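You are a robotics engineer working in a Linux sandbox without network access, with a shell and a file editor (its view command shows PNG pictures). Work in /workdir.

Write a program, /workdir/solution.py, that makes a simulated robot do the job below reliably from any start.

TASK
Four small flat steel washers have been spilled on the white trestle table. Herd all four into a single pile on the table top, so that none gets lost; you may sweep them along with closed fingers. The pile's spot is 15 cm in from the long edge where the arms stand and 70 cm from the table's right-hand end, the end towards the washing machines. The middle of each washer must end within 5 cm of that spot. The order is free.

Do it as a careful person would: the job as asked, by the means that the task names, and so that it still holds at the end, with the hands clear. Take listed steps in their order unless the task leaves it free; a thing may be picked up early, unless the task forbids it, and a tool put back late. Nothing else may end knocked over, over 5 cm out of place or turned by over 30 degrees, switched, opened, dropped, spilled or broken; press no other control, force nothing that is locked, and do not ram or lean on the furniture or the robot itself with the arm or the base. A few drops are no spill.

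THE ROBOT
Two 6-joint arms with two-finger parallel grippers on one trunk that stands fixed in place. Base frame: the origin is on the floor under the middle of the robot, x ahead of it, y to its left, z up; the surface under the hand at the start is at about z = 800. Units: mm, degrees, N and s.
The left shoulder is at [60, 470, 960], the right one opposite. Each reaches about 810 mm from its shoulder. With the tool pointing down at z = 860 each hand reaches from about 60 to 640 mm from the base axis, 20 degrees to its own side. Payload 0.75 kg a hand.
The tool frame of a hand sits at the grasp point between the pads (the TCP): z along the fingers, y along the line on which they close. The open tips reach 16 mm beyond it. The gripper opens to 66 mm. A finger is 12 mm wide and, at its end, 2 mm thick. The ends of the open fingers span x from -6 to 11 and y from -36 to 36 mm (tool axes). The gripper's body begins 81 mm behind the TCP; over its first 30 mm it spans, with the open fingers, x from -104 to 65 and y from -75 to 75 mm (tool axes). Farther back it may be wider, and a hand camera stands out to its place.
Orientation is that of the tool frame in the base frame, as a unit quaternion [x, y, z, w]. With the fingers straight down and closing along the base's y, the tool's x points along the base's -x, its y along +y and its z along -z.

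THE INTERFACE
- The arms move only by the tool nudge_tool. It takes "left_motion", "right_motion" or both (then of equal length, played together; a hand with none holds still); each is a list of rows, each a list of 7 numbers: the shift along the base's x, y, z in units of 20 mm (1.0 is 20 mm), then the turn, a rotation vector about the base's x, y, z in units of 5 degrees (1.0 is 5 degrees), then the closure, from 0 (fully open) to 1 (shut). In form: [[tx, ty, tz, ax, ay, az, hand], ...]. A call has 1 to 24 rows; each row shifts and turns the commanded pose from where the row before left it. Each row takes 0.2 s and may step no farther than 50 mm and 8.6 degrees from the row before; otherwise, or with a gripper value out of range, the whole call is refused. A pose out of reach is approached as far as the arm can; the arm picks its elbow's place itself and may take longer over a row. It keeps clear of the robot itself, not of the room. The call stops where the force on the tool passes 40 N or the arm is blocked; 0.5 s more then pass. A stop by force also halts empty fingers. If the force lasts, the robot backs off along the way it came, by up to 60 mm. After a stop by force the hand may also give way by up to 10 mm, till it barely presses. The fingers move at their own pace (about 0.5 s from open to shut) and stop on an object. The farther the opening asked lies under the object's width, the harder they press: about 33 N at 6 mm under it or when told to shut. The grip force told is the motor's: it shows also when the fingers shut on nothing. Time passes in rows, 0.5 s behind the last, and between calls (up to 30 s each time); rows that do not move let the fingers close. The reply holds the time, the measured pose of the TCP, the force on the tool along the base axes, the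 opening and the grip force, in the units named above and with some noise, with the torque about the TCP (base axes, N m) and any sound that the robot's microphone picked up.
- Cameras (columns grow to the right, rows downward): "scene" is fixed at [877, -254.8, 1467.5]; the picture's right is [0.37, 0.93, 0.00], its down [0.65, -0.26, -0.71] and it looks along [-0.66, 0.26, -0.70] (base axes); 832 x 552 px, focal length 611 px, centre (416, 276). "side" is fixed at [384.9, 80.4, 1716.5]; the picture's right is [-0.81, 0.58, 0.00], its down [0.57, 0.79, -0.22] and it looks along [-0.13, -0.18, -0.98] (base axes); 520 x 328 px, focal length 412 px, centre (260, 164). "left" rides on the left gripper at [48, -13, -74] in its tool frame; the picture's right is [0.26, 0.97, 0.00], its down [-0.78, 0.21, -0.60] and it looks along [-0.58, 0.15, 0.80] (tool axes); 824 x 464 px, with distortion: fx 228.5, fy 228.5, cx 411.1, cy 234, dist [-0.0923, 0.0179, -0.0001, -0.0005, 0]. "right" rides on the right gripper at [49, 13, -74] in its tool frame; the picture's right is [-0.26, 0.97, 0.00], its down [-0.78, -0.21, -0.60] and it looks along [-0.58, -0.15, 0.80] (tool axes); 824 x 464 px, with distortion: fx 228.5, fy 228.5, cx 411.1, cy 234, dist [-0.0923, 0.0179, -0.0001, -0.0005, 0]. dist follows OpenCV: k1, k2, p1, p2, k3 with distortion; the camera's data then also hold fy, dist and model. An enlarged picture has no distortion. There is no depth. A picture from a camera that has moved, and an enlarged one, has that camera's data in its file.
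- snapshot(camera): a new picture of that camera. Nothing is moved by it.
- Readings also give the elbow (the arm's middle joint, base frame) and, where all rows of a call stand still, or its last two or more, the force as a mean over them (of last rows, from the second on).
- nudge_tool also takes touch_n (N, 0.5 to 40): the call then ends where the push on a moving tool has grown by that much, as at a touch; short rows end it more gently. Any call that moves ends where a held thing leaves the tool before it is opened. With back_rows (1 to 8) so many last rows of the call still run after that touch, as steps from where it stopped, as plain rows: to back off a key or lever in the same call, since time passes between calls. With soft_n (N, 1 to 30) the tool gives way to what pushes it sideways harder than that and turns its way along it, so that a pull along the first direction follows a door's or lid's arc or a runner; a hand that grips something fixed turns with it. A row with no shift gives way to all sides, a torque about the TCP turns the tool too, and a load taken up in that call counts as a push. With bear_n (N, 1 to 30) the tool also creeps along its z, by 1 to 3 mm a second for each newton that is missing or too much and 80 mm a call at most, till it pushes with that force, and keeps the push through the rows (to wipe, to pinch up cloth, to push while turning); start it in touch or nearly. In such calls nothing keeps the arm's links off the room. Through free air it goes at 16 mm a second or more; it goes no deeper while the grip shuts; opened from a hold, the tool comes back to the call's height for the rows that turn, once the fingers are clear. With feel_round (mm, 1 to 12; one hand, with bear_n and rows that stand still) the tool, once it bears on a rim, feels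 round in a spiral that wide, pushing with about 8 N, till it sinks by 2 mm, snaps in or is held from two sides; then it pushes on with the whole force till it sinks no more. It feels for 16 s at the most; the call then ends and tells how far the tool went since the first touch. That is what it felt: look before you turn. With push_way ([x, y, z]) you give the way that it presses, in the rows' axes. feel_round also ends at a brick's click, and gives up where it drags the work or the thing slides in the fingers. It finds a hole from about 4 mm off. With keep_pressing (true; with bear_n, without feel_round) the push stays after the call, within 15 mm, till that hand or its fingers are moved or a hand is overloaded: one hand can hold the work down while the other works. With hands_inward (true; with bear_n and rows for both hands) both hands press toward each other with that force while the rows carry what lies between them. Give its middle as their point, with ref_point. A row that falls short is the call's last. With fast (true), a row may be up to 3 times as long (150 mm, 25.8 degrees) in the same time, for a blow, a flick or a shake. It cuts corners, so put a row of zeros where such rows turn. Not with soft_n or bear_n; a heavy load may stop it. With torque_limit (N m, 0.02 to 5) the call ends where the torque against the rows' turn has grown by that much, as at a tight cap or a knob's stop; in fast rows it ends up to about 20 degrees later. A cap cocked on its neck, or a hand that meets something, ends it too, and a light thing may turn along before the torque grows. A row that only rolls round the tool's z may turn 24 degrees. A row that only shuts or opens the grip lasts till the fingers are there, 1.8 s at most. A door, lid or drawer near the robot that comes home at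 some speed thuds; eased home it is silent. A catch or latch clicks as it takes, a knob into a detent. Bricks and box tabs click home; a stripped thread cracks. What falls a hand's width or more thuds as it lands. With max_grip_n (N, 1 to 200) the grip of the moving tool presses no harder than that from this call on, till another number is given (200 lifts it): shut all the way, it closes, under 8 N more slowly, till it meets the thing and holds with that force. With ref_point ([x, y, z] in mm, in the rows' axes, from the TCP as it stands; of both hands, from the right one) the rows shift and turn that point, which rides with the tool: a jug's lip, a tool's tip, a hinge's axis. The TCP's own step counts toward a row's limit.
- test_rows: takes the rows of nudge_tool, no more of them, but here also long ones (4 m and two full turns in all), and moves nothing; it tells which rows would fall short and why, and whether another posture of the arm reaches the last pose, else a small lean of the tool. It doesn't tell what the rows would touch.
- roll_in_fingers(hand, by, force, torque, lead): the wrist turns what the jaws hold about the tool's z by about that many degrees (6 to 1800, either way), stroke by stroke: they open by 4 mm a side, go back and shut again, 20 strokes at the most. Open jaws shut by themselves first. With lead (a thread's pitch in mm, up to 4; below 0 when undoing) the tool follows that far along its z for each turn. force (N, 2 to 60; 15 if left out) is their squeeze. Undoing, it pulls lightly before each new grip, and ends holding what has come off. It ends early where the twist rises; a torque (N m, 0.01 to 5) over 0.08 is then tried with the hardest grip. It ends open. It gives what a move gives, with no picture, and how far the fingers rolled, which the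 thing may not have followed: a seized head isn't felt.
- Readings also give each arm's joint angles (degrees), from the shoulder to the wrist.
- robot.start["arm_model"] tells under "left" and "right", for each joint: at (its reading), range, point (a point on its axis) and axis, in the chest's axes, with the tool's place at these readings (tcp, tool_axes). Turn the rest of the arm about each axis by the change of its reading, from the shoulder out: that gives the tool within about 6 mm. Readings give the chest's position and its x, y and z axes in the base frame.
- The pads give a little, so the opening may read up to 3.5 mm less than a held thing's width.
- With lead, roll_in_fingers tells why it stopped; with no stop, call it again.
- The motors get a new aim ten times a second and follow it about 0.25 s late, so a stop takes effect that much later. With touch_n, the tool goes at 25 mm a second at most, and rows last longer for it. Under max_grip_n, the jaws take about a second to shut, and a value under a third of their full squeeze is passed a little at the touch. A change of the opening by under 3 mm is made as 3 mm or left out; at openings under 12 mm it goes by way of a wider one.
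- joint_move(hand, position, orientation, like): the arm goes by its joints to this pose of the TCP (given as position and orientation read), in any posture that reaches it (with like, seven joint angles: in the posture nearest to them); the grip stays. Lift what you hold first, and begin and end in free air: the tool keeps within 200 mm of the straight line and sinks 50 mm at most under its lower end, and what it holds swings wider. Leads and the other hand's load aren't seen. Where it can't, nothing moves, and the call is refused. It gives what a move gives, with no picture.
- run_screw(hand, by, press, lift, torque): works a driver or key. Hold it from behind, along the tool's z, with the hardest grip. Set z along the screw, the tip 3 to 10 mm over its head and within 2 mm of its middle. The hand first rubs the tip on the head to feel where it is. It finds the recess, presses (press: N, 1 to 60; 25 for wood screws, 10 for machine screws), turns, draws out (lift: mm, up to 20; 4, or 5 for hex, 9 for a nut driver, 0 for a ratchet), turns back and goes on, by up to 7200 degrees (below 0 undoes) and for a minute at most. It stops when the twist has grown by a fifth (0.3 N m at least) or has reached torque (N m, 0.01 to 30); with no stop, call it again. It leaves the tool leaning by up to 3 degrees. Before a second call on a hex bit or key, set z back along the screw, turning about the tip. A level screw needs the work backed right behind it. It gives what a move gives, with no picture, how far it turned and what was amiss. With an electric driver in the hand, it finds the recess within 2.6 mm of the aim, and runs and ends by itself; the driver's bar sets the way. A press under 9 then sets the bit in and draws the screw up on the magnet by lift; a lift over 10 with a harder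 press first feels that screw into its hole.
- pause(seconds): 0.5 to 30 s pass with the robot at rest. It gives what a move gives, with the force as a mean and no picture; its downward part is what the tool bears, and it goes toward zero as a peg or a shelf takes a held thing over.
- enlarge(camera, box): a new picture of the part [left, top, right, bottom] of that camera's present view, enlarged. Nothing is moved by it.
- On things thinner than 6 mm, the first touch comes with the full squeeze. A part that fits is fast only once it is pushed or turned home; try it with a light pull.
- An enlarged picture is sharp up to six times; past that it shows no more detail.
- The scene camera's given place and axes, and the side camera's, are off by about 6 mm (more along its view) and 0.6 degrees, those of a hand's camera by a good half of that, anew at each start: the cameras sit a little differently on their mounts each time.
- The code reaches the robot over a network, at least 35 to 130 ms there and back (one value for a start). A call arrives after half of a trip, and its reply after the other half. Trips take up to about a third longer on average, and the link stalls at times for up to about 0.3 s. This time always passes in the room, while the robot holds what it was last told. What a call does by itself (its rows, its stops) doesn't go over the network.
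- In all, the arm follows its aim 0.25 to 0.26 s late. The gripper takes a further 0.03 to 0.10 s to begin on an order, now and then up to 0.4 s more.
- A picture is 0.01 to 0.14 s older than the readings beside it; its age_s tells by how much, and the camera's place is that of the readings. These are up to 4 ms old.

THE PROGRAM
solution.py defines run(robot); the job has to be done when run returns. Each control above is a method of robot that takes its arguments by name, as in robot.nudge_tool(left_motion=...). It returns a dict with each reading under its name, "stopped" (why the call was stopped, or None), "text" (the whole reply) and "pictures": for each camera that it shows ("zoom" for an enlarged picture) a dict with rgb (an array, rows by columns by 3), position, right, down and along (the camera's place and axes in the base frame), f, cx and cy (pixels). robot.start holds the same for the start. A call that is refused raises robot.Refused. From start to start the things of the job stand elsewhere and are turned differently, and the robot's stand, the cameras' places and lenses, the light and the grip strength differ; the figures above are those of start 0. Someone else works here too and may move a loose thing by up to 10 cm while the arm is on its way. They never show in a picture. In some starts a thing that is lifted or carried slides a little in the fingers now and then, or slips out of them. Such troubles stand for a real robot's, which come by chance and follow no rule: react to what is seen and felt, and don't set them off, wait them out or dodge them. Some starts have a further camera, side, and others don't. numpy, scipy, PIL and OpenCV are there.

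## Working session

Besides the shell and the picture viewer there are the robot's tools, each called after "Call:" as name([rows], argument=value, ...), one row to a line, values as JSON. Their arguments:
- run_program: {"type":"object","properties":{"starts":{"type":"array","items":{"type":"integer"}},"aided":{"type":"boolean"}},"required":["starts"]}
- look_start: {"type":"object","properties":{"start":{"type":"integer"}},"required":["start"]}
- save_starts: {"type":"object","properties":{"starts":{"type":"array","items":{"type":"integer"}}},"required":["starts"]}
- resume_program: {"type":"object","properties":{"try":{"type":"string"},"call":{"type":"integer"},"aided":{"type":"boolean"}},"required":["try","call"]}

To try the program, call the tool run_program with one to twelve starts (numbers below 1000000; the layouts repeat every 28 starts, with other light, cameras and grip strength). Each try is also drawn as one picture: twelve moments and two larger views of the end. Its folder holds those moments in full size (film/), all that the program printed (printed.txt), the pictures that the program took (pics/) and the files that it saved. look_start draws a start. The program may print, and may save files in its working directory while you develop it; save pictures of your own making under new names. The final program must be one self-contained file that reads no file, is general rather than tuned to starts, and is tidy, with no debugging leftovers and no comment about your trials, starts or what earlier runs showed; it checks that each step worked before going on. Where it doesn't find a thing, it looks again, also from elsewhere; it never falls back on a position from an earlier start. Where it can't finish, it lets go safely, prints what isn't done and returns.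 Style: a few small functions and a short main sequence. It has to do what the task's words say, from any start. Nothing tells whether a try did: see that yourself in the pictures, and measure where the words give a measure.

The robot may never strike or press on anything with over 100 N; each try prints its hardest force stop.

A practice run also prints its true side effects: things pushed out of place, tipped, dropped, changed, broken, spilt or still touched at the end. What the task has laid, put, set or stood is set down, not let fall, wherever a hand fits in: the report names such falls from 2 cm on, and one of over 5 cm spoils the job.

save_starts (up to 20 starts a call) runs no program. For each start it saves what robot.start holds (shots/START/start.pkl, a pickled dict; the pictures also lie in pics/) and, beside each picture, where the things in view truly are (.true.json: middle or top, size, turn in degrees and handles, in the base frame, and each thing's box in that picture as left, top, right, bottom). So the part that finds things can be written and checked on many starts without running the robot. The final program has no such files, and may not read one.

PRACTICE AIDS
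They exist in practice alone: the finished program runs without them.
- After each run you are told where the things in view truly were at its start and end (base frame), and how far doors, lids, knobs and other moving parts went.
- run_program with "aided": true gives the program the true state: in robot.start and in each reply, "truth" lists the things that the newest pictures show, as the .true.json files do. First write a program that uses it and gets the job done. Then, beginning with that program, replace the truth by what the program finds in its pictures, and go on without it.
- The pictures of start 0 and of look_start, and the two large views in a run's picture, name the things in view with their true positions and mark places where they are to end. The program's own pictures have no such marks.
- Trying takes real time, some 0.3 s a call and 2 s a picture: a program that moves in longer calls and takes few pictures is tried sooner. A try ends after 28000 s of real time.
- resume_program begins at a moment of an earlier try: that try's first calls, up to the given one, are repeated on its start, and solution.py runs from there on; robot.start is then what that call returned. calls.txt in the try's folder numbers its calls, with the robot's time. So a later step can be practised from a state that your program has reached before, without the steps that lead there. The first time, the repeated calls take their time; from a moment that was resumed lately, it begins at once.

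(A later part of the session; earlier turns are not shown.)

```bash
cd /workdir; cut -c1-230 runs/009_start7/out.txt
```

```text
    survey/park/travel/rise right [ 334. -114. 1035.] err [  0.4  -0.1 -13.5] lean [-0.17  0.02] F [ 0. -0. -8.]
    survey/park/travel/rise right [ 334. -114. 1035.] err [-0.3  0.6 -1. ] lean [-0.21  0.01] F [ 2.  1. -8.]
    survey/park/travel right [ 300 -380 1035] err [ 2.4  1.7 16.5] lean [-0.22 -0.04] F [10.  6.  5.]
    survey/survey/travel left [ 240.  110. 1035.] err [ 0.2 -2.4 -5.7] lean [-0.2  -0.02] F [  7. -15.   6.]
    survey/survey/travel left [ 430.  190. 1035.] err [-2.8  2.6  6.9] lean [-0.21  0.02] F [-14.  12.  -9.]
    survey/survey/travel left [ 300.  380. 1035.] err [ 3.2 -2.1  0.7] lean [-0.19  0.01] F [10. -6.  5.]
    survey/survey/travel right [ 240. -110. 1035.] err [-1.4 -3.2  2.8] lean [-0.21  0.  ] F [ -4. -15. -10.]
    survey/survey/travel right [ 430. -190. 1035.] err [-2.   1.9 -2.3] lean [-0.2  0. ] F [-16. -12. -10.]
    survey/survey/travel right [ 300. -380. 1035.] err [5.4 3.4 2. ] lean [-0.19  0.  ] F [11.  6.  6.]
    measure_spot/measure_spot/measure_border/travel right [ 240. -100. 1035.] err [-4.4 -9.8  0.8] lean [-0.2  0. ] F [ -5. -15.  -8.]
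    measure_spot/measure_spot/measure_border/travel right [ 208. -100. 1035.] err [1.3 2.  1.1] lean [-0.21 -0.  ] F [ -2. -11.  -6.]
    measure_spot/measure_spot/measure_border right [ 208. -100.  855.] err [-0.1  4.4  4.2] lean [-0.2 -0. ] F [0. 4. 6.]
    measure_spot/measure_spot/measure_border/travel/rise right [207. -96. 880.] err [ -1.8  -6.6 -18. ] lean [-0.18  0.03] F [ -2.  -2. -10.]
    measure_spot/measure_spot/measure_border/travel/rise right [207. -96. 880.] err [ 0.7 -0.1 -0.9] lean [-0.2   0.01] F [ -0.  -0. -10.]
    measure_spot/measure_spot/measure_border/travel/rise right [ 208.  -96. 1035.] err [ 1.3  7.3 -1.8] lean [-0.21 -0.  ] F [  0.  -2. -10.]
    measure_spot/measure_spot/measure_border/travel right [ 424. -740. 1035.] err [-2.9 -0.2 12.6] lean [-0.2  -0.05] F [-15.  13. -10.]
    measure_spot/measure_spot/measure_border/travel right [ 424. -758. 1035.] err [1.8 1.1 4.8] lean [-0.21 -0.  ] F [-1.  3.  4.]
    measure_spot/measure_spot/measure_border right [ 424. -758.  855.] err [ 0.8 -1.1  2.4] lean [-0.2   0.01] F [ 3. -2.  7.]
    measure_spot/measure_spot/park/travel/rise right [ 425. -760.  880.] err [ -4.7   5.8 -18.7] lean [-0.17 -0.02] F [-4.  4. -8.]
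    measure_spot/measure_spot/park/travel/rise right [ 425. -760.  880.] err [-0.2  0.  -4.2] lean [-0.19 -0.01] F [-1.  2. -9.]
    measure_spot/measure_spot/park/travel/rise right [ 424. -760. 1035.] err [ 6.  -6.4  2.4] lean [-0.2  0. ] F [ -2.   2. -10.]
    measure_spot/measure_spot/park/travel right [ 300 -380 1035] err [ 0.4  0.9 17.1] lean [-0.22  0.04] F [ 6.  2. -0.]
SPOT [333.81 -60.24] [600.0, -25.0, 800.0]
STRAYS [[388.0, 242.0], [491.0, 94.0], [255.0, 123.0], [305.0, -247.0]] true [[260.0, 124.0], [305.0, -249.0], [503.0, 102.0], [393.0, 248.0]]
    herd/pin/travel right [ 305. -247. 1035.] err [-5.6 -6.5 -0.2] lean [-0.2   0.01] F [ -9. -10.  -6.]
    herd/pin right [ 305. -247.  880.] err [2.2 5.1 5.9] lean [-0.21 -0.01] F [2. 2. 7.]
12 herd/pin right tip [ 306.8 -241.9  885.9] found [[295.91, -230.31, 18.69, 0.76]] true [[305.0, -249.0, 34.0]]
    herd/pin right [ 296. -230.  835.] err [ 0.4 -0.2 -0.1] lean [-0.19 -0.  ] F [3. 2. 6.]
13 herd/pin right tip [ 296.3 -230.5  834.9] found [[295.91, -235.31, 17.75, 0.89]] true [[305.0, -249.0, 34.0]]
    herd/pin right [ 296. -235.  808.] err [ 1.4  0.6 -0.9] lean [-0.21  0.  ] F [3. 3. 7.]
14 herd/pin right tip [ 297.3 -234.8  801.8] found [[295.81, -238.27, 17.75, 0.0]] true [[305.0, -249.0, 34.0]]
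    herd/slide right [ 310. -178.  802.] err [ 0.  -5.4  0. ] lean [-0.2  0. ] F [ -8. -14.  10.]
15 herd/slide right tip [ 309.5 -183.   801.8] found [[309.53, -187.48, 17.75, 0.0]] true [[318.0, -198.0, 34.0]]
    herd/slide right [ 320. -119.  802.] err [ 1.  -0.1 -0.1] lean [-0.2 -0. ] F [ -8. -16.   9.]
16 herd/slide right tip [ 321.3 -119.4  801.8] found [[320.75, -124.41, 17.75, 0.0]] true [[330.0, -135.0, 34.0]]
    herd/slide right [ 288. -101.  802.] err [ 3.3  2.4 -0.3] lean [-0.2 -0. ] F [ -1. -11.  10.]
17 herd/slide right tip [291.7 -98.8 801.4] found [[291.19, -103.81, 17.75, 0.0]] true [[302.0, -115.0, 34.0]]
    herd/slide right [305. -85. 801.] err [-6.5  0.6  0.2] lean [-0.19  0.  ] F [ -9. -17.  11.]
18 herd/slide right tip [298.3 -84.2 801.7] found [[298.32, -89.17, 17.75, 0.0]] true [[309.0, -101.0, 34.0]]
    herd/slide right [318. -71. 802.] err [-1.8  1.8  0.2] lean [-0.2  0. ] F [-11. -16.  10.]
19 herd/slide right tip [315.9 -69.5 801.8] found [[315.92, -74.48, 17.75, 0.0]] true [[325.0, -86.0, 34.0]]
    herd/slide/rise right [316. -69. 880.] err [ -1.8  -6.2 -25.8] lean [-0.18  0.04] F [ -1.  -2. -10.]
    herd/slide/rise right [316. -69. 880.] err [1.  1.  0.7] lean [-0.2  0. ] F [ -1.  -1. -10.]
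    count_pile right [342. -60. 860.] err [ 0.   0.9 17.4] lean [-0.21 -0.03] F [-10. -15.   0.]
    count_pile right [342. -60. 860.] err [2.3 1.4 0.9] lean [-0.2  -0.01] F [-10. -17.  -1.]
20 count_pile right tip [344.1 -58.8 860.9] found [[312.81, -70.24, 17.75, 0.78]] true [[325.0, -88.0, 34.0]]
    herd/pin/travel/rise right [344. -59. 880.] err [ 0.6 -0.9 -8.2] lean [-0.2   0.01] F [ -6. -12.  -5.]
    herd/pin/travel/rise right [ 345.  -60. 1035.] err [  1.5   5.3 -13.7] lean [-0.23 -0.02] F [ 3.  4. -7.]
    herd/pin/travel/rise right [ 345.  -60. 1035.] err [0.  2.7 3.2] lean [-0.24 -0.04] F [ 8. 13.  2.]
    herd/pin/travel right [ 255.  123. 1035.] err [-1.5 -5.9 14.2] lean [-0.38 -0.41] F [ -6. -27.  -9.]
    herd/pin right [255. 123. 880.] err [-1.7 -0.4  2.8] lean [-0.29 -0.25] F [ -4. -13.   1.]
21 herd/pin right tip [253.8 122.8 882.8] found [[246.88, 142.7, 11.7, 0.92]] true [[260.0, 124.0, 22.0]]
    herd/pin right [247. 143. 835.] err [ 2.9 -2.5 -1.9] lean [-0.28 -0.28] F [1. 4. 5.]
22 herd/pin right tip [249.8 140.2 833.1] found [[249.88, 137.2, 11.8, 0.9]] true [[260.0, 124.0, 22.0]]
    herd/pin right [250. 137. 808.] err [-0.7  3.3  4.3] lean [-0.28 -0.29] F [2. 7. 6.]
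23 herd/pin right tip [249.8 142.7 806.3] found [[250.29, 134.73, 11.8, 0.0]] true [[261.0, 126.0, 22.0]]
    herd/pin/rise right [250. 143. 880.] err [ -4.1  -8.2 -39. ] lean [-0.26 -0.27] F [-2. -5. -9.]
    herd/pin/rise right [250. 143. 880.] err [ 1.4  2.8 -1.1] lean [-0.28 -0.32] F [-1. -4. -9.]
    herd/pin right [250. 132. 835.] err [ 2.9  3.8 26.6] lean [-0.29 -0.28] F [2. 7. 4.]
24 herd/pin right tip [253.1 135.4 861.6] found [[246.38, 136.2, 11.45, 0.79]] true [[259.0, 121.0, 22.0]]
    herd/pin right [247. 131. 808.] err [-0.7 -0.8  8.3] lean [-0.29 -0.25] F [1. 8. 6.]
25 herd/pin right tip [246.7 132.  805.7] found [[250.74, 134.02, 11.45, 0.0]] true [[260.0, 123.0, 22.0]]
    herd/slide right [275.  65. 806.] err [-6.2  7.9 -2.4] lean [-0.24 -0.1 ] F [ 3. 19. 10.]
26 herd/slide right tip [269.3  72.7 803.3] found [[271.75, 75.65, 11.45, 0.0]] true [[282.0, 64.0, 22.0]]
    herd/slide right [306.  -3. 803.] err [-0.1 -1.2 -1.6] lean [-0.2   0.01] F [ 6. 22. 11.]
27 herd/slide right tip [305.6  -4.7 801.6] found [[309.12, -0.22, 11.45, 0.0]] true [[317.0, -12.0, 22.0]]
    herd/slide right [284. -19. 802.] err [11.5 -4.8 -0. ] lean [-0.21  0.01] F [11. 19.  9.]
28 herd/slide right tip [295.9 -23.6 801.6] found [[297.87, -19.6, 11.45, 0.0]] true [[308.0, -31.0, 22.0]]
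    herd/slide right [307. -39. 802.] err [-9.5  5.6  0.1] lean [-0.19 -0.01] F [ 5. 20. 10.]
29 herd/slide right tip [297.2 -33.6 801.8] found [[299.71, -30.56, 11.45, 0.0]] true [[308.0, -41.0, 22.0]]
    herd/slide right [320. -52. 802.] err [-2.9  0.2 -0.2] lean [-0.19  0.  ] F [ 4. 18. 11.]
30 herd/slide right tip [316.8 -51.4 801.6] found [[319.28, -47.95, 11.45, 0.0]] true [[327.0, -59.0, 22.0]]
    herd/slide/rise right [317. -51. 880.] err [  3.  -15.8 -26.4] lean [-0.18  0.06] F [-1. -2. -9.]
    herd/slide/rise right [317. -51. 880.] err [ 0.3 -0.2 -0.3] lean [-0.2   0.01] F [-0. -2. -9.]
    count_pile right [342. -60. 860.] err [ 0.3  4.3 19.9] lean [-0.21 -0.04] F [-5. -9.  2.]
    count_pile right [342. -60. 860.] err [1.4 2.4 3.4] lean [-0.21 -0.01] F [0. 4. 6.]
31 count_pile right tip [343.2 -57.8 863.4] found [[318.31, -45.74, 11.1, 0.71], [312.31, -72.24, 17.75, 0.76]] true [[329.0, -63.0, 22.0], [325.0, -90.0, 34.0]]
    herd/park/travel/rise right [343. -58. 880.] err [-0.5 -2.9 -7.7] lean [-0.19  0.02] F [-10. -14.  -2.]
    herd/park/travel/rise right [ 343.  -61. 1035.] err [  4.5   2.9 -16.2] lean [-0.22 -0.01] F [-2. -4. -9.]
    herd/park/travel/rise right [ 343.  -61. 1035.] err [-0.1  3.3  3.5] lean [-0.24 -0.05] F [12. 22.  8.]
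    herd/park/travel right [ 300 -380 1035] err [-1.1  2.1 17.5] lean [-0.21 -0.03] F [11.  7.  6.]
    herd/pin/travel left [ 491.   94. 1035.] err [-0.5  4.6 -3.1] lean [-0.36  0.15] F [-17.  17. -10.]
    herd/pin left [491.  94. 880.] err [ 0.6 -0.7  5.8] lean [-0.25  0.05] F [ 3. -3.  6.]
32 herd/pin left tip [492.   93.  885.8] found [[501.48, 100.39, 13.39, 0.96]] true [[503.0, 102.0, 28.0]]
    herd/pin left [501. 100. 835.] err [-2.7 -2.3 -0.6] lean [-0.24  0.  ] F [ 4. -3.  6.]
33 herd/pin left tip [498.8  98.1 834.4] found [[501.48, 101.39, 13.2, 0.97]] true [[503.0, 102.0, 28.0]]
    herd/pin left [501. 101. 808.] err [-2.9  3.7 -5. ] lean [-0.2  -0.02] F [-16.  14.   2.]
34 herd/pin left tip [501.3 102.4 801.7] found [[503.27, 99.4, 13.2, 0.0]] true [[506.0, 99.0, 28.0]]
    herd/slide left [449.  53. 802.] err [10.6  5.3  0.4] lean [-0.22 -0.  ] F [-2.  5.  8.]
35 herd/slide left tip [459.2  58.  802.1] found [[461.15, 54.55, 13.2, 0.0]] true [[464.0, 56.0, 28.0]]
    herd/slide left [396.   3. 802.] err [-1.3  0.4  0.4] lean [-0.19  0.04] F [-6. 17.  8.]
36 herd/slide left tip [394.4   3.9 802.5] found [[397.42, 1.37, 13.2, 0.0]] true [[401.0, 2.0, 28.0]]
    herd/slide/rise left [394.   4. 880.] err [-10.    0.5 -35.3] lean [-0.2   0.04] F [-0.  2. -9.]
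    herd/slide/rise left [394.   4. 880.] err [-1.8 -3.5 -1.2] lean [-0.24  0.08] F [-2.  1. -8.]
    herd/park/travel/rise left [ 393.    0. 1035.] err [ 6.9 -4.9  1.7] lean [-0.36  0.2 ] F [ 0.  1. -8.]
    herd/park/travel left [ 300  380 1035] err [ 0.4  0.2 28.8] lean [-0.22  0.04] F [ 7. -6.  3.]
    herd/pin/travel right [ 397.    1. 1035.] err [-0.9 -9.3 -6.5] lean [-0.36 -0.19] F [-13. -23. -10.]
    herd/pin right [397.   1. 880.] err [-1.5  1.2  4.9] lean [-0.24 -0.08] F [-3. -5.  3.]
37 herd/pin right tip [395.9   2.6 884.9] found [[388.15, 19.46, 14.98, 0.76]] true [[329.0, -63.0, 22.0], [397.0, 2.0, 28.0]]
    herd/pin right [388.  19. 835.] err [1.9 0.2 2.1] lean [-0.24 -0.09] F [2. 3. 6.]
38 herd/pin right tip [390.   19.7 837.1] found [[388.65, 15.46, 15.3, 0.86]] true [[397.0, 2.0, 28.0]]
    herd/pin right [389.  15. 808.] err [-0.4  0.4  0.3] lean [-0.24 -0.08] F [3. 5. 6.]
39 herd/pin right tip [389.7  17.9 803.8] found [[390.24, 13.94, 15.3, 0.0]] true [[398.0, 4.0, 28.0]]
    herd/slide right [373.  -5. 804.] err [ 4.3  3.9 -1.5] lean [-0.21 -0.02] F [14. 21.  9.]
40 herd/slide right tip [377.   -0.6 802.2] found [[378.01, -4.58, 15.3, 0.0]] true [[386.0, -15.0, 28.0]]
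    herd/slide right [379. -10. 802.] err [-5.   2.9 -0.3] lean [-0.2 -0. ] F [ 7. 14.  8.]
41 herd/slide right tip [373.8  -7.4 801.9] found [[374.82, -11.41, 15.3, 0.0]] true [[383.0, -22.0, 28.0]]
    herd/slide right [361. -28. 802.] err [ 1.7 -1.4  0. ] lean [-0.2   0.01] F [12. 21. 11.]
42 herd/slide right tip [362.3 -29.9 802. ] found [[362.79, -33.35, 15.3, 0.0]] true [[371.0, -44.0, 28.0]]
    herd/slide right [348. -42. 802.] err [ 3.6 -2.3 -0.2] lean [-0.21  0.  ] F [12. 19. 11.]
43 herd/slide right tip [351.3 -44.7 801.7] found [[352.27, -48.72, 15.3, 0.0]] true [[361.0, -59.0, 28.0]]
    herd/slide/rise right [351. -45. 880.] err [ -8.6 -10.1 -30.8] lean [-0.16  0.06] F [ -1.  -3. -10.]
    herd/slide/rise right [351. -45. 880.] err [-1.1  1.7  0.6] lean [-0.19 -0.  ] F [-1. -1. -8.]
    count_pile right [342. -60. 860.] err [-0.4  2.   6.1] lean [-0.2  -0.01] F [11. 19. -2.]
44 count_pile right tip [341.4 -58.3 866.1] found [[346.44, -49.66, 14.37, 0.78], [318.33, -45.06, 11.15, 0.71], [312.71, -72.66, 17.94, 0.78]] true [[329.0, -63.0, 22.0], [325.0, -90.0, 34.0], [356.0, -66.0, 28.0]]
    herd/park/travel/rise right [ 341.  -58. 1035.] err [ 4.3  4.  -2.7] lean [-0.24 -0.04] F [ -3.  -6. -10.]
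    herd/park/travel right [ 300 -380 1035] err [ 2.8 -1.2 20.9] lean [-0.21 -0.03] F [12.  5.  5.]
    herd/pin/travel left [ 388.  242. 1035.] err [-3.8  3.3 -2.7] lean [-0.2  0. ] F [-11.  10.  -8.]
    herd/pin left [388. 242. 880.] err [ 0.9 -2.1  5.8] lean [-0.2   0.01] F [ 1. -2.  6.]
45 herd/pin left tip [389.2 239.7 885.8] found [[391.92, 246.0, 10.62, 0.96]] true [[393.0, 248.0, 22.0]]
    herd/pin left [392. 246. 835.] err [ 0.4  1.6 -0.7] lean [-0.2  -0.04] F [ 2. -1.  6.]
46 herd/pin left tip [392.3 247.6 834.3] found [[391.42, 247.0, 10.4, 0.96]] true [[393.0, 248.0, 22.0]]
    herd/pin left [391. 247. 808.] err [-0.1 -0.2  0. ] lean [-0.21 -0.04] F [ 4. -2.  6.]
47 herd/pin left tip [392.7 245.7 801. ] found [[392.71, 246.25, 10.4, 0.0]] true [[394.0, 247.0, 22.0]]
    herd/slide left [381. 185. 801.] err [1.7 5.3 0.5] lean [-0.2  -0.01] F [-8. 14.  9.]
48 herd/slide left tip [382.7 190.4 801.5] found [[383.22, 191.35, 10.4, 0.0]] true [[385.0, 193.0, 22.0]]
    herd/slide left [369. 124. 802.] err [ 0.2 -0.   0.2] lean [-0.2 -0. ] F [-6. 15.  9.]
49 herd/slide left tip [369.1 123.9 801.7] found [[369.62, 125.4, 10.4, 0.0]] true [[372.0, 127.0, 22.0]]
    herd/slide left [357.  63. 802.] err [ 0.7 -0.   0.5] lean [-0.2  0. ] F [-7. 17.  9.]
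50 herd/slide left tip [357.9  62.7 802.2] found [[358.92, 64.71, 10.4, 0.0]] true [[362.0, 66.0, 22.0]]
    herd/slide left [345.   2. 802.] err [ 1.3 -0.8  0.2] lean [-0.2  0. ] F [-8. 20.  9.]
51 herd/slide left tip [346.4   0.8 802.4] found [[348.39, 3.81, 10.4, 0.0]] true [[351.0, 5.0, 22.0]]
    herd/slide/rise left [346.   1. 880.] err [ -7.5   3.5 -32.2] lean [-0.17 -0.05] F [-0.  3. -8.]
    herd/slide/rise left [346.   1. 880.] err [-1.9 -3.5 -0.6] lean [-0.2  0. ] F [-1.  2. -8.]
    herd/park/travel/rise left [ 344.   -3. 1035.] err [ 5.4 -5.1 -1.1] lean [-0.32  0.16] F [ 1. -0. -9.]
    herd/park/travel left [ 300  380 1035] err [ 0.4 -1.8 28. ] lean [-0.21  0.05] F [10. -6.  4.]
    herd/pin/travel right [ 348.    4. 1035.] err [-3.8 -2.4 -3.8] lean [-0.32 -0.15] F [-11. -24. -10.]
    herd/pin right [348.   4. 880.] err [-1.2  1.3  5.1] lean [-0.21 -0.05] F [2. 5. 6.]
52 herd/pin right tip [347.2   5.1 885.1] found [[338.98, 25.09, 11.43, 0.73], [341.3, -47.9, 14.27, 0.93], [314.07, -43.84, 11.03, 0.71]] true [[329.0, -63.0, 22.0], [325.0, -90.0, 34.0], [356.0, -66.0, 28.0], [349.0, 6.0, 22.0]]
    herd/pin right [339.  25. 835.] err [-1.3 -5.5 -5.2] lean [-0.22 -0.02] F [-10. -21.   1.]
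53 herd/pin right tip [337.7  19.6 829.8] found [[338.48, 19.59, 12.15, 0.77]] true [[349.0, 6.0, 22.0]]
    herd/pin right [338.  20. 808.] err [1.1 6.  4.9] lean [-0.21 -0.05] F [2. 6. 5.]
54 herd/pin right tip [341.2  27.4 803.1] found [[339.69, 17.9, 12.15, 0.0]] true [[349.0, 7.0, 22.0]]
    herd/pin/rise right [341.  27. 880.] err [ -1.6  -7.5 -34.1] lean [-0.21 -0.03] F [-1. -3. -9.]
    herd/pin/rise right [341.  27. 880.] err [-0.1  1.7  0.1] lean [-0.24 -0.08] F [-1. -4. -8.]
    herd/pin right [337.  13. 835.] err [-0.1  4.5 25.3] lean [-0.22 -0.04] F [4. 9. 5.]
55 herd/pin right tip [337.4  17.4 860.3] found [[336.48, 19.59, 11.8, 0.78]] true [[348.0, 3.0, 22.0]]
    herd/pin right [335.  13. 808.] err [ 0.5 -0.2  5.1] lean [-0.2  -0.01] F [1. 5. 5.]
56 herd/pin right tip [337.3  14.1 802.3] found [[340.27, 15.64, 11.8, 0.0]] true [[349.0, 4.0, 22.0]]
    herd/slide right [336.   3. 802.] err [-0.6  5.1 -0.2] lean [-0.2  -0.01] F [ 8. 19.  9.]
57 herd/slide right tip [335.7   8.1 802.1] found [[338.69, 9.13, 11.8, 0.0]] true [[347.0, -1.0, 22.0]]
    herd/slide right [379. -18. 802.] err [-4.5 -1.8 -0.2] lean [-0.2   0.01] F [-2.  0. 10.]
58 herd/slide right tip [374.8 -19.7 802. ] found [[378.75, -17.22, 11.8, 0.0]] true [[385.0, -29.0, 22.0]]
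    herd/slide right [395. -65. 802.] err [1.4 4.7 0.1] lean [-0.2  0. ] F [ 9. 20. 10.]
59 herd/slide right tip [396.2 -59.8 802. ] found [[400.72, -57.35, 11.8, 0.0]] true [[406.0, -68.0, 22.0]]
    herd/slide right [ 375. -109.  802.] err [ 6.1 -2.1 -0. ] lean [-0.21 -0.01] F [11. 17. 11.]
60 herd/slide right tip [ 381.4 -110.8  802. ] found [[384.91, -108.78, 11.8, 0.0]] true [[391.0, -119.0, 22.0]]
    herd/slide right [356. -88. 802.] err [  5.3 -10.2  -0.2] lean [-0.21  0.  ] F [-1. -8.  9.]
61 herd/slide right tip [360.9 -97.7 801.8] found [[364.41, -96.23, 11.8, 0.0]] true [[372.0, -107.0, 22.0]]
    herd/slide right [342. -74. 802.] err [ 0.3 -3.   0.3] lean [-0.2   0.01] F [ -5. -16.   9.]
62 herd/slide right tip [342.5 -76.6 802.2] found [[345.45, -75.58, 11.8, 0.0]] true [[329.0, -63.0, 22.0], [325.0, -90.0, 34.0], [355.0, -62.0, 28.0], [354.0, -86.0, 22.0]]
    herd/slide/rise right [342. -77. 880.] err [-11.3  -2.2 -28.7] lean [-0.16  0.04] F [ 0. -3. -9.]
    herd/slide/rise right [342. -77. 880.] err [-0.7  2.5 -0.6] lean [-0.19  0.  ] F [ 0.  1. -7.]
    count_pile right [342. -60. 860.] err [ 2.6 -1.  19.9] lean [-0.22 -0.03] F [ -9. -15.   0.]
    count_pile right [342. -60. 860.] err [ 1.1  1.  -0.3] lean [-0.21 -0.  ] F [ -9. -17.  -0.]
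63 count_pile right tip [342.9 -59.3 859.7] found [[340.81, -70.74, 10.75, 0.72], [346.31, -45.74, 14.25, 0.68], [318.31, -45.74, 11.1, 0.68], [312.31, -73.24, 17.4, 0.7]] true [[329.0, -63.0, 22.0], [325.0, -90.0, 34.0], [355.0, 
    park/travel/rise right [343. -59. 880.] err [ -1.4   1.3 -10. ] lean [-0.19  0.01] F [ -7. -10.  -5.]
    park/travel/rise right [ 342.  -58. 1035.] err [ 4.1  3.9 -9.8] lean [-0.23 -0.02] F [-0. -3. -9.]
    park/travel right [ 300 -380 1035] err [ 3.1  1.8 21.2] lean [-0.22 -0.04] F [10.  6.  6.]
RESULT [25. 47. 13. 36.] spot err [-16. -10.] laps 1 t 240.3 calls 132 pics 64
```

```bash
cd /workdir; grep -v '^    ' runs/009_start15/out.txt | cut -c1-250; echo; grep -v '^    ' runs/009_start16/out.txt | cut -c1-250
```

```text
SPOT [342.76 -56.49] [600.0, -25.0, 800.0]
STRAYS [[463.0, -15.0], [302.0, -348.0], [336.0, 124.0], [263.0, 18.0]] true [[269.0, 28.0], [305.0, -362.0], [465.0, 6.0], [335.0, 138.0]]
12 herd/pin right tip [261.   21.1 884.7] found [[260.71, 33.04, 10.62, 0.78]] true [[269.0, 28.0, 22.0]]
13 herd/pin right tip [260.3  26.6 830.3] found [[261.21, 31.54, 10.75, 0.76]] true [[269.0, 28.0, 22.0]]
14 herd/pin right tip [263.5  39.1 801.2] found [[263.54, 32.58, 10.75, 0.0]] true [[270.0, 29.0, 22.0]]
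15 herd/pin right tip [264.7  29.3 849.1] found [[260.21, 29.04, 10.75, 0.83]] true [[268.0, 25.0, 22.0]]
16 herd/pin right tip [257.4  28.  801.4] found [[261.44, 29.46, 10.75, 0.0]] true [[268.0, 25.0, 22.0]]
17 herd/slide right tip [287.3  -2.3 800.9] found [[291.82, -1.31, 10.75, 0.0]] true [[297.0, -5.0, 22.0]]
18 herd/slide right tip [294.1 -11.3 801.1] found [[299.13, -10.27, 10.75, 0.0]] true [[304.0, -14.0, 22.0]]
19 herd/slide right tip [313.2 -32.3 800.8] found [[317.66, -31.32, 10.75, 0.0]] true [[323.0, -35.0, 22.0]]
20 herd/slide right tip [326.7 -45.9 800.9] found [[331.22, -44.86, 10.75, 0.0]] true [[336.0, -49.0, 22.0]]
21 count_pile right tip [349.8 -54.3 868.3] found [[332.81, -51.35, 10.82, 0.79]] true [[338.0, -56.0, 22.0]]
22 herd/pin right tip [464.2 -16.7 885. ] found [[462.09, 11.03, 13.25, 0.8]] true [[465.0, 6.0, 28.0]]
23 herd/pin right tip [461.7   3.8 829.2] found [] true [[512.0, -14.0, 28.0]]
24 count_pile right tip [348.7 -60.1 855.1] found [[332.76, -51.99, 10.75, 0.84]] true [[338.0, -56.0, 22.0]]
25 herd/pin left tip [336.  121.4 884. ] found [[329.66, 130.74, 10.59, 0.95]] true [[335.0, 138.0, 22.0]]
26 herd/pin left tip [330.  129.1 837.3] found [[330.66, 132.74, 10.4, 0.96]] true [[335.0, 138.0, 22.0]]
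27 herd/pin left tip [331.4 132.5 801.1] found [[331.87, 132.99, 10.4, 0.0]] true [[336.0, 137.0, 22.0]]
28 herd/slide left tip [337.3  76.3 801. ] found [[337.26, 76.82, 10.4, 0.0]] true [[342.0, 81.0, 22.0]]
29 herd/slide left tip [340.6   8.2 800.9] found [[341.56, 9.72, 10.4, 0.0]] true [[346.0, 14.0, 22.0]]
30 herd/pin right tip [339.   11.7 882.4] found [[338.86, 20.17, 11.8, 0.76], [333.14, -47.27, 10.6, 0.89]] true [[338.0, -56.0, 22.0], [345.0, 14.0, 22.0]]
31 herd/pin right tip [341.1  18.3 836.5] found [[338.86, 18.17, 11.1, 0.81]] true [[345.0, 14.0, 22.0]]
32 herd/pin right tip [339.3  20.1 801.2] found [[342.83, 21.58, 11.1, 0.0]] true [[347.0, 17.0, 22.0]]
33 herd/slide right tip [337.9  14.3 801.2] found [[341.38, 15.83, 11.1, 0.0]] true [[346.0, 11.0, 22.0]]
34 herd/slide right tip [379.7 -14.2 801.3] found [[382.18, -12.68, 11.1, 0.0]] true [[386.0, -17.0, 22.0]]
35 herd/slide right tip [373.2 -31.7 801.2] found [[374.17, -31.24, 11.1, 0.0]] true [[379.0, -34.0, 22.0]]
36 herd/slide right tip [358.5 -48.2 801.2] found [[361.03, -47.19, 11.1, 0.0]] true [[338.0, -56.0, 22.0], [365.0, -51.0, 22.0]]
37 count_pile right tip [352.4 -55.2 864.5] found [[332.54, -51.48, 10.42, 0.74], [354.36, -50.47, 11.13, 0.81]] true [[338.0, -56.0, 22.0], [360.0, -56.0, 22.0]]
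38 herd/pin right tip [ 297.1 -348.6  885.5] found [[289.78, -354.54, 15.69, 0.94]] true [[305.0, -362.0, 34.0]]
39 herd/pin right tip [ 291.6 -355.3  834.8] found [[288.28, -355.04, 14.95, 0.88]] true [[305.0, -362.0, 34.0]]
40 herd/pin right tip [ 288.5 -354.7  795.8] found [[290.97, -361.17, 14.95, 0.0]] true [[305.0, -362.0, 34.0]]
41 herd/slide right tip [ 301.9 -298.6  799.3] found [[308.39, -305.64, 14.95, 0.0]] true [[314.0, -309.0, 34.0]]
42 herd/slide right tip [ 300.9 -236.3  801.4] found [[305.38, -244.26, 14.95, 0.0]] true [[311.0, -247.0, 34.0]]
43 herd/slide right tip [ 318.1 -171.4  801.2] found [[323.59, -179.91, 14.95, 0.0]] true [[329.0, -183.0, 34.0]]
44 herd/slide right tip [ 327.9 -112.4  801.2] found [[332.87, -120.93, 14.95, 0.0]] true [[339.0, -125.0, 34.0]]
45 herd/slide right tip [ 350.8 -103.2  801.1] found [[356.82, -112.17, 14.95, 0.0]] true [[361.0, -115.0, 34.0]]
46 herd/slide right tip [383.5 -93.7 801.2] found [[388.95, -102.75, 14.95, 0.0]] true [[393.0, -106.0, 34.0]]
47 herd/slide right tip [374.6 -82.  801. ] found [[380.11, -91.01, 14.95, 0.0]] true [[385.0, -95.0, 34.0]]
48 herd/slide right tip [352.4 -62.  801.2] found [[357.92, -72.04, 14.95, 0.0]] true [[338.0, -56.0, 22.0], [364.0, -75.0, 34.0], [357.0, -50.0, 22.0]]
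49 count_pile right tip [352.7 -56.  863.8] found [[332.32, -51.76, 10.42, 0.7], [351.53, -43.68, 10.06, 0.6], [355.06, -69.45, 16.08, 0.86]] true [[338.0, -56.0, 22.0], [361.0, -75.0, 34.0], [357.0, -49.0, 22.0]]
STRAYS [[505.0, -30.0], [583.0, -104.0]] true [[338.0, -56.0], [361.0, -75.0], [512.0, -14.0], [357.0, -49.0]]
58 herd/pin right tip [503.3 -30.9 880.3] found [[511.39, -10.17, 13.8, 0.77]] true [[512.0, -14.0, 28.0]]
59 herd/pin right tip [511.5 -11.6 832.5] found [[512.39, -11.67, 13.9, 0.78]] true [[512.0, -14.0, 28.0]]
60 herd/pin right tip [515.7  -5.5 803.5] found [[511.17, -11.45, 13.9, 0.0]] true [[514.0, -13.0, 28.0]]
61 herd/slide right tip [473.5 -19.4 802.3] found [[470.5, -23.92, 13.9, 0.0]] true [[473.0, -27.0, 28.0]]
62 herd/slide right tip [409.  -35.  801.3] found [[405.52, -39.46, 13.9, 0.0]] true [[410.0, -43.0, 28.0]]
63 herd/slide right tip [387.7 -80.7 801.2] found [[385.17, -85.15, 13.9, 0.0]] true [[389.0, -88.0, 28.0]]
64 herd/slide right tip [ 356.3 -120.7  800.9] found [[354.32, -124.67, 13.9, 0.0]] true [[359.0, -128.0, 28.0]]
65 herd/slide right tip [ 302.9 -102.1  801.1] found [[300.39, -106.11, 13.9, 0.0]] true [[307.0, -109.0, 28.0]]
66 herd/slide right tip [308.5 -82.2 801. ] found [[307.04, -86.17, 13.9, 0.0]] true [[312.0, -89.0, 28.0]]
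67 herd/slide right tip [328.1 -63.9 801.3] found [[323.62, -68.93, 13.9, 0.0]] true [[340.0, -51.0, 22.0], [330.0, -72.0, 28.0]]
68 count_pile right tip [350.6 -56.3 859.9] found [[335.26, -45.99, 10.05, 0.59], [354.76, -69.49, 16.35, 0.84], [354.76, -41.49, 10.05, 0.62], [325.76, -67.49, 13.2, 0.59]] true [[340.0, -51.0, 22.0], [361.0, -75.0, 34.0], [330.0, -72.0, 28.0], [361
RESULT [10. 27. 30. 11.] spot err [-7. -6.] laps 2 t 249.3 calls 134 pics 69

SPOT [404.61  -4.95] [650.0, 25.0, 800.0]
STRAYS [[538.0, 24.0], [329.0, 138.0], [472.0, 204.0], [343.0, -133.0]] true [[324.0, 139.0], [335.0, -136.0], [528.0, 23.0], [467.0, 202.0]]
12 herd/pin left tip [534.7  25.9 881.2] found [[528.56, 20.13, 13.66, 0.76]] true [[528.0, 23.0, 28.0]]
13 herd/pin left tip [531.8  18.1 838. ] found [[527.56, 21.63, 13.9, 0.87]] true [[528.0, 23.0, 28.0]]
14 herd/pin left tip [528.8  19.6 802. ] found [[528.31, 21.56, 13.9, 0.0]] true [[530.0, 21.0, 28.0]]
15 herd/slide left tip [481.9  11.1 801.1] found [[482.41, 12.58, 13.9, 0.0]] true [[484.0, 12.0, 28.0]]
16 herd/pin right tip [483.1  13.8 882.5] found [[477.49, 16.18, 13.47, 0.8]] true [[474.0, 13.0, 28.0]]
17 herd/pin right tip [477.9  15.2 835.8] found [[474.49, 17.18, 13.55, 0.84]] true [[474.0, 13.0, 28.0]]
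18 herd/pin right tip [472.9  19.9 802.4] found [[471.94, 20.86, 13.55, 0.0]] true [[475.0, 16.0, 28.0]]
19 herd/slide right tip [469.8  15.9 802.5] found [[469.35, 16.94, 13.55, 0.0]] true [[472.0, 12.0, 28.0]]
20 herd/slide right tip [461.   34.  802.8] found [[460.45, 35.01, 13.55, 0.0]] true [[464.0, 29.0, 28.0]]
21 herd/slide right tip [430.8  27.6 802.5] found [[430.33, 28.58, 13.55, 0.0]] true [[434.0, 23.0, 28.0]]
22 herd/slide right tip [413.5  11.7 802.1] found [[413.49, 12.69, 13.55, 0.0]] true [[416.0, 7.0, 28.0]]
23 count_pile right tip [414.8  -2.5 867.4] found [[412.1, 3.06, 13.68, 0.83]] true [[409.0, 0.0, 28.0]]
24 herd/pin right tip [ 339.4 -138.7  893.2] found [[339.52, -133.58, 17.11, 0.66]] true [[335.0, -136.0, 34.0]]
25 herd/pin right tip [ 340.8 -133.2  834.3] found [[336.02, -131.58, 16.7, 0.84]] true [[335.0, -136.0, 34.0]]
26 herd/pin right tip [ 338.  -129.1  801.4] found [[335.03, -129.11, 16.7, 0.0]] true [[336.0, -135.0, 34.0]]
27 herd/slide right tip [375.7 -65.2 801.5] found [[372.19, -66.23, 16.7, 0.0]] true [[374.0, -72.0, 34.0]]
28 herd/slide right tip [366.9 -51.3 801.4] found [[363.89, -52.33, 16.7, 0.0]] true [[365.0, -58.0, 34.0]]
29 herd/slide right tip [374.4 -30.8 801.4] found [[371.39, -32.32, 16.7, 0.0]] true [[373.0, -38.0, 34.0]]
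30 herd/slide right tip [387.3 -15.2 801.3] found [[384.32, -16.66, 16.7, 0.0]] true [[386.0, -22.0, 34.0]]
31 count_pile right tip [411.8  -4.1 858.6] found [[411.61, 3.05, 13.55, 0.83], [388.11, -22.45, 17.05, 0.76]] true [[384.0, -26.0, 34.0], [409.0, 0.0, 28.0]]
32 herd/pin left tip [329.8 134.8 885.6] found [[323.63, 136.46, 11.01, 0.84]] true [[324.0, 139.0, 22.0]]
33 herd/pin left tip [324.9 136.7 834.7] found [[323.63, 138.46, 10.75, 0.97]] true [[324.0, 139.0, 22.0]]
34 herd/pin left tip [324.3 137.6 800.8] found [[323.34, 137.59, 10.75, 0.0]] true [[325.0, 138.0, 22.0]]
35 herd/slide left tip [347.4  98.7 800.8] found [[345.85, 99.24, 10.75, 0.0]] true [[348.0, 100.0, 22.0]]
36 herd/slide left tip [374.   51.3 800.5] found [[372.53, 52.29, 10.75, 0.0]] true [[374.0, 53.0, 22.0]]
37 herd/pin right tip [370.6  53.6 882.3] found [[377.14, 56.9, 10.54, 0.72], [415.15, 6.78, 14.4, 0.92], [392.02, -19.66, 17.1, 0.93]] true [[373.0, 53.0, 22.0], [384.0, -26.0, 34.0], [409.0, 0.0, 28.0]]
38 herd/pin right tip [375.   55.9 832.5] found [[373.14, 57.4, 10.75, 0.78]] true [[373.0, 53.0, 22.0]]
39 herd/pin right tip [376.7  60.8 802.1] found [[371.74, 60.26, 10.75, 0.0]] true [[375.0, 55.0, 22.0]]
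40 herd/slide right tip [376.6  58.6 802.2] found [[371.58, 58.06, 10.75, 0.0]] true [[374.0, 53.0, 22.0]]
41 herd/slide right tip [370.1  43.1 801.7] found [[365.14, 43.59, 10.75, 0.0]] true [[368.0, 38.0, 22.0]]
42 herd/slide right tip [375.5  24.7 801.7] found [[370.53, 24.65, 10.75, 0.0]] true [[373.0, 19.0, 22.0]]
43 herd/slide right tip [398.5   1.  801.7] found [] true [[394.0, -2.0, 22.0], [418.0, -1.0, 28.0]]
44 count_pile right tip [412.7  -2.9 871.3] found [[397.6, -3.5, 10.11, 0.71], [421.37, 2.31, 13.44, 0.72], [387.57, -27.27, 16.4, 0.68]] true [[394.0, -6.0, 22.0], [383.0, -30.0, 34.0], [418.0, -1.0, 28.0]]
45 herd/pin left tip [473.6 203.4 886.1] found [[468.33, 199.77, 10.62, 0.94]] true [[467.0, 202.0, 22.0]]
46 herd/pin left tip [467.3 199.2 833.6] found [[467.33, 201.27, 10.75, 0.97]] true [[467.0, 202.0, 22.0]]
47 herd/pin left tip [468.  197.8 801. ] found [[468.5, 201.25, 10.75, 0.0]] true [[469.0, 201.0, 22.0]]
48 herd/slide left tip [449.9 134.8 800.9] found [[450.89, 138.81, 10.75, 0.0]] true [[451.0, 139.0, 22.0]]
49 herd/slide left tip [424.2  52.7 800.5] found [[426.73, 58.18, 10.75, 0.0]] true [[426.0, 58.0, 22.0]]
50 herd/pin right tip [425.2  56.7 880.9] found [[426.22, 60.36, 11.25, 0.75], [424.62, 4.09, 13.5, 0.78], [400.5, -1.27, 10.5, 0.61]] true [[394.0, -6.0, 22.0], [383.0, -30.0, 34.0], [418.0, -1.0, 28.0], [424.0, 57.0, 22.0]]
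51 herd/pin right tip [426.3  61.2 837.3] found [[423.72, 61.86, 10.4, 0.83]] true [[418.0, -1.0, 28.0], [424.0, 57.0, 22.0]]
52 herd/pin right tip [427.3  63.5 802.6] found [[420.82, 64.47, 10.4, 0.0]] true [[425.0, 59.0, 22.0]]
53 herd/pin right tip [417.6  62.9 843.2] found [[422.72, 58.86, 10.75, 0.75]] true [[418.0, -1.0, 28.0], [422.0, 54.0, 22.0]]
54 herd/pin right tip [421.7  64.  802.6] found [[419.66, 61.55, 10.75, 0.0]] true [[423.0, 55.0, 22.0]]
55 herd/slide right tip [420.4  61.4 802.9] found [[417.39, 58.9, 10.75, 0.0]] true [[422.0, 53.0, 22.0]]
56 herd/slide right tip [452.   42.  802.7] found [[448.47, 40.52, 10.75, 0.0]] true [[453.0, 34.0, 22.0]]
57 herd/slide right tip [474.5  -0.  802.4] found [[470.97, -1.51, 10.75, 0.0]] true [[474.0, -7.0, 22.0]]
58 herd/slide right tip [461.  -53.5 801.4] found [[459.04, -53.96, 10.75, 0.0]] true [[460.0, -58.0, 22.0]]
59 herd/slide right tip [441.7 -44.2 801.2] found [[440.16, -44.2, 10.75, 0.0]] true [[441.0, -49.0, 22.0]]
60 herd/slide right tip [414.7 -15.5 801.8] found [[412.24, -16.96, 10.75, 0.0]] true [[394.0, -6.0, 22.0], [417.0, 3.0, 28.0], [415.0, -22.0, 22.0]]
61 count_pile right tip [414.5  -2.2 865.8] found [[396.97, -2.93, 10.07, 0.75], [414.24, -18.17, 10.07, 0.84], [419.32, 7.23, 13.27, 0.7], [387.32, -27.31, 16.11, 0.7]] true [[394.0, -6.0, 22.0], [383.0, -30.0, 34.0], [417.0, 4.0, 28.0], [411.0, -22
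RESULT [ 8. 34. 17. 25.] spot err [ 5. -5.] laps 1 t 245.2 calls 130 pics 62
```

```bash
cd /workdir; for d in $(ls shots | sort -n); do [ -f shots/$d/pics/000_side.png ] || echo -n "$d "; done; echo; ls shots/0/pics; cmp <(cat dev/sol.py dev/harness.py) solution.py && echo same
```

```text
000_left.json
000_left.png
000_left.true.json
000_right.json
000_right.png
000_right.true.json
000_scene.json
000_scene.png
000_scene.true.json
000_side.json
000_side.png
000_side.true.json
same
```

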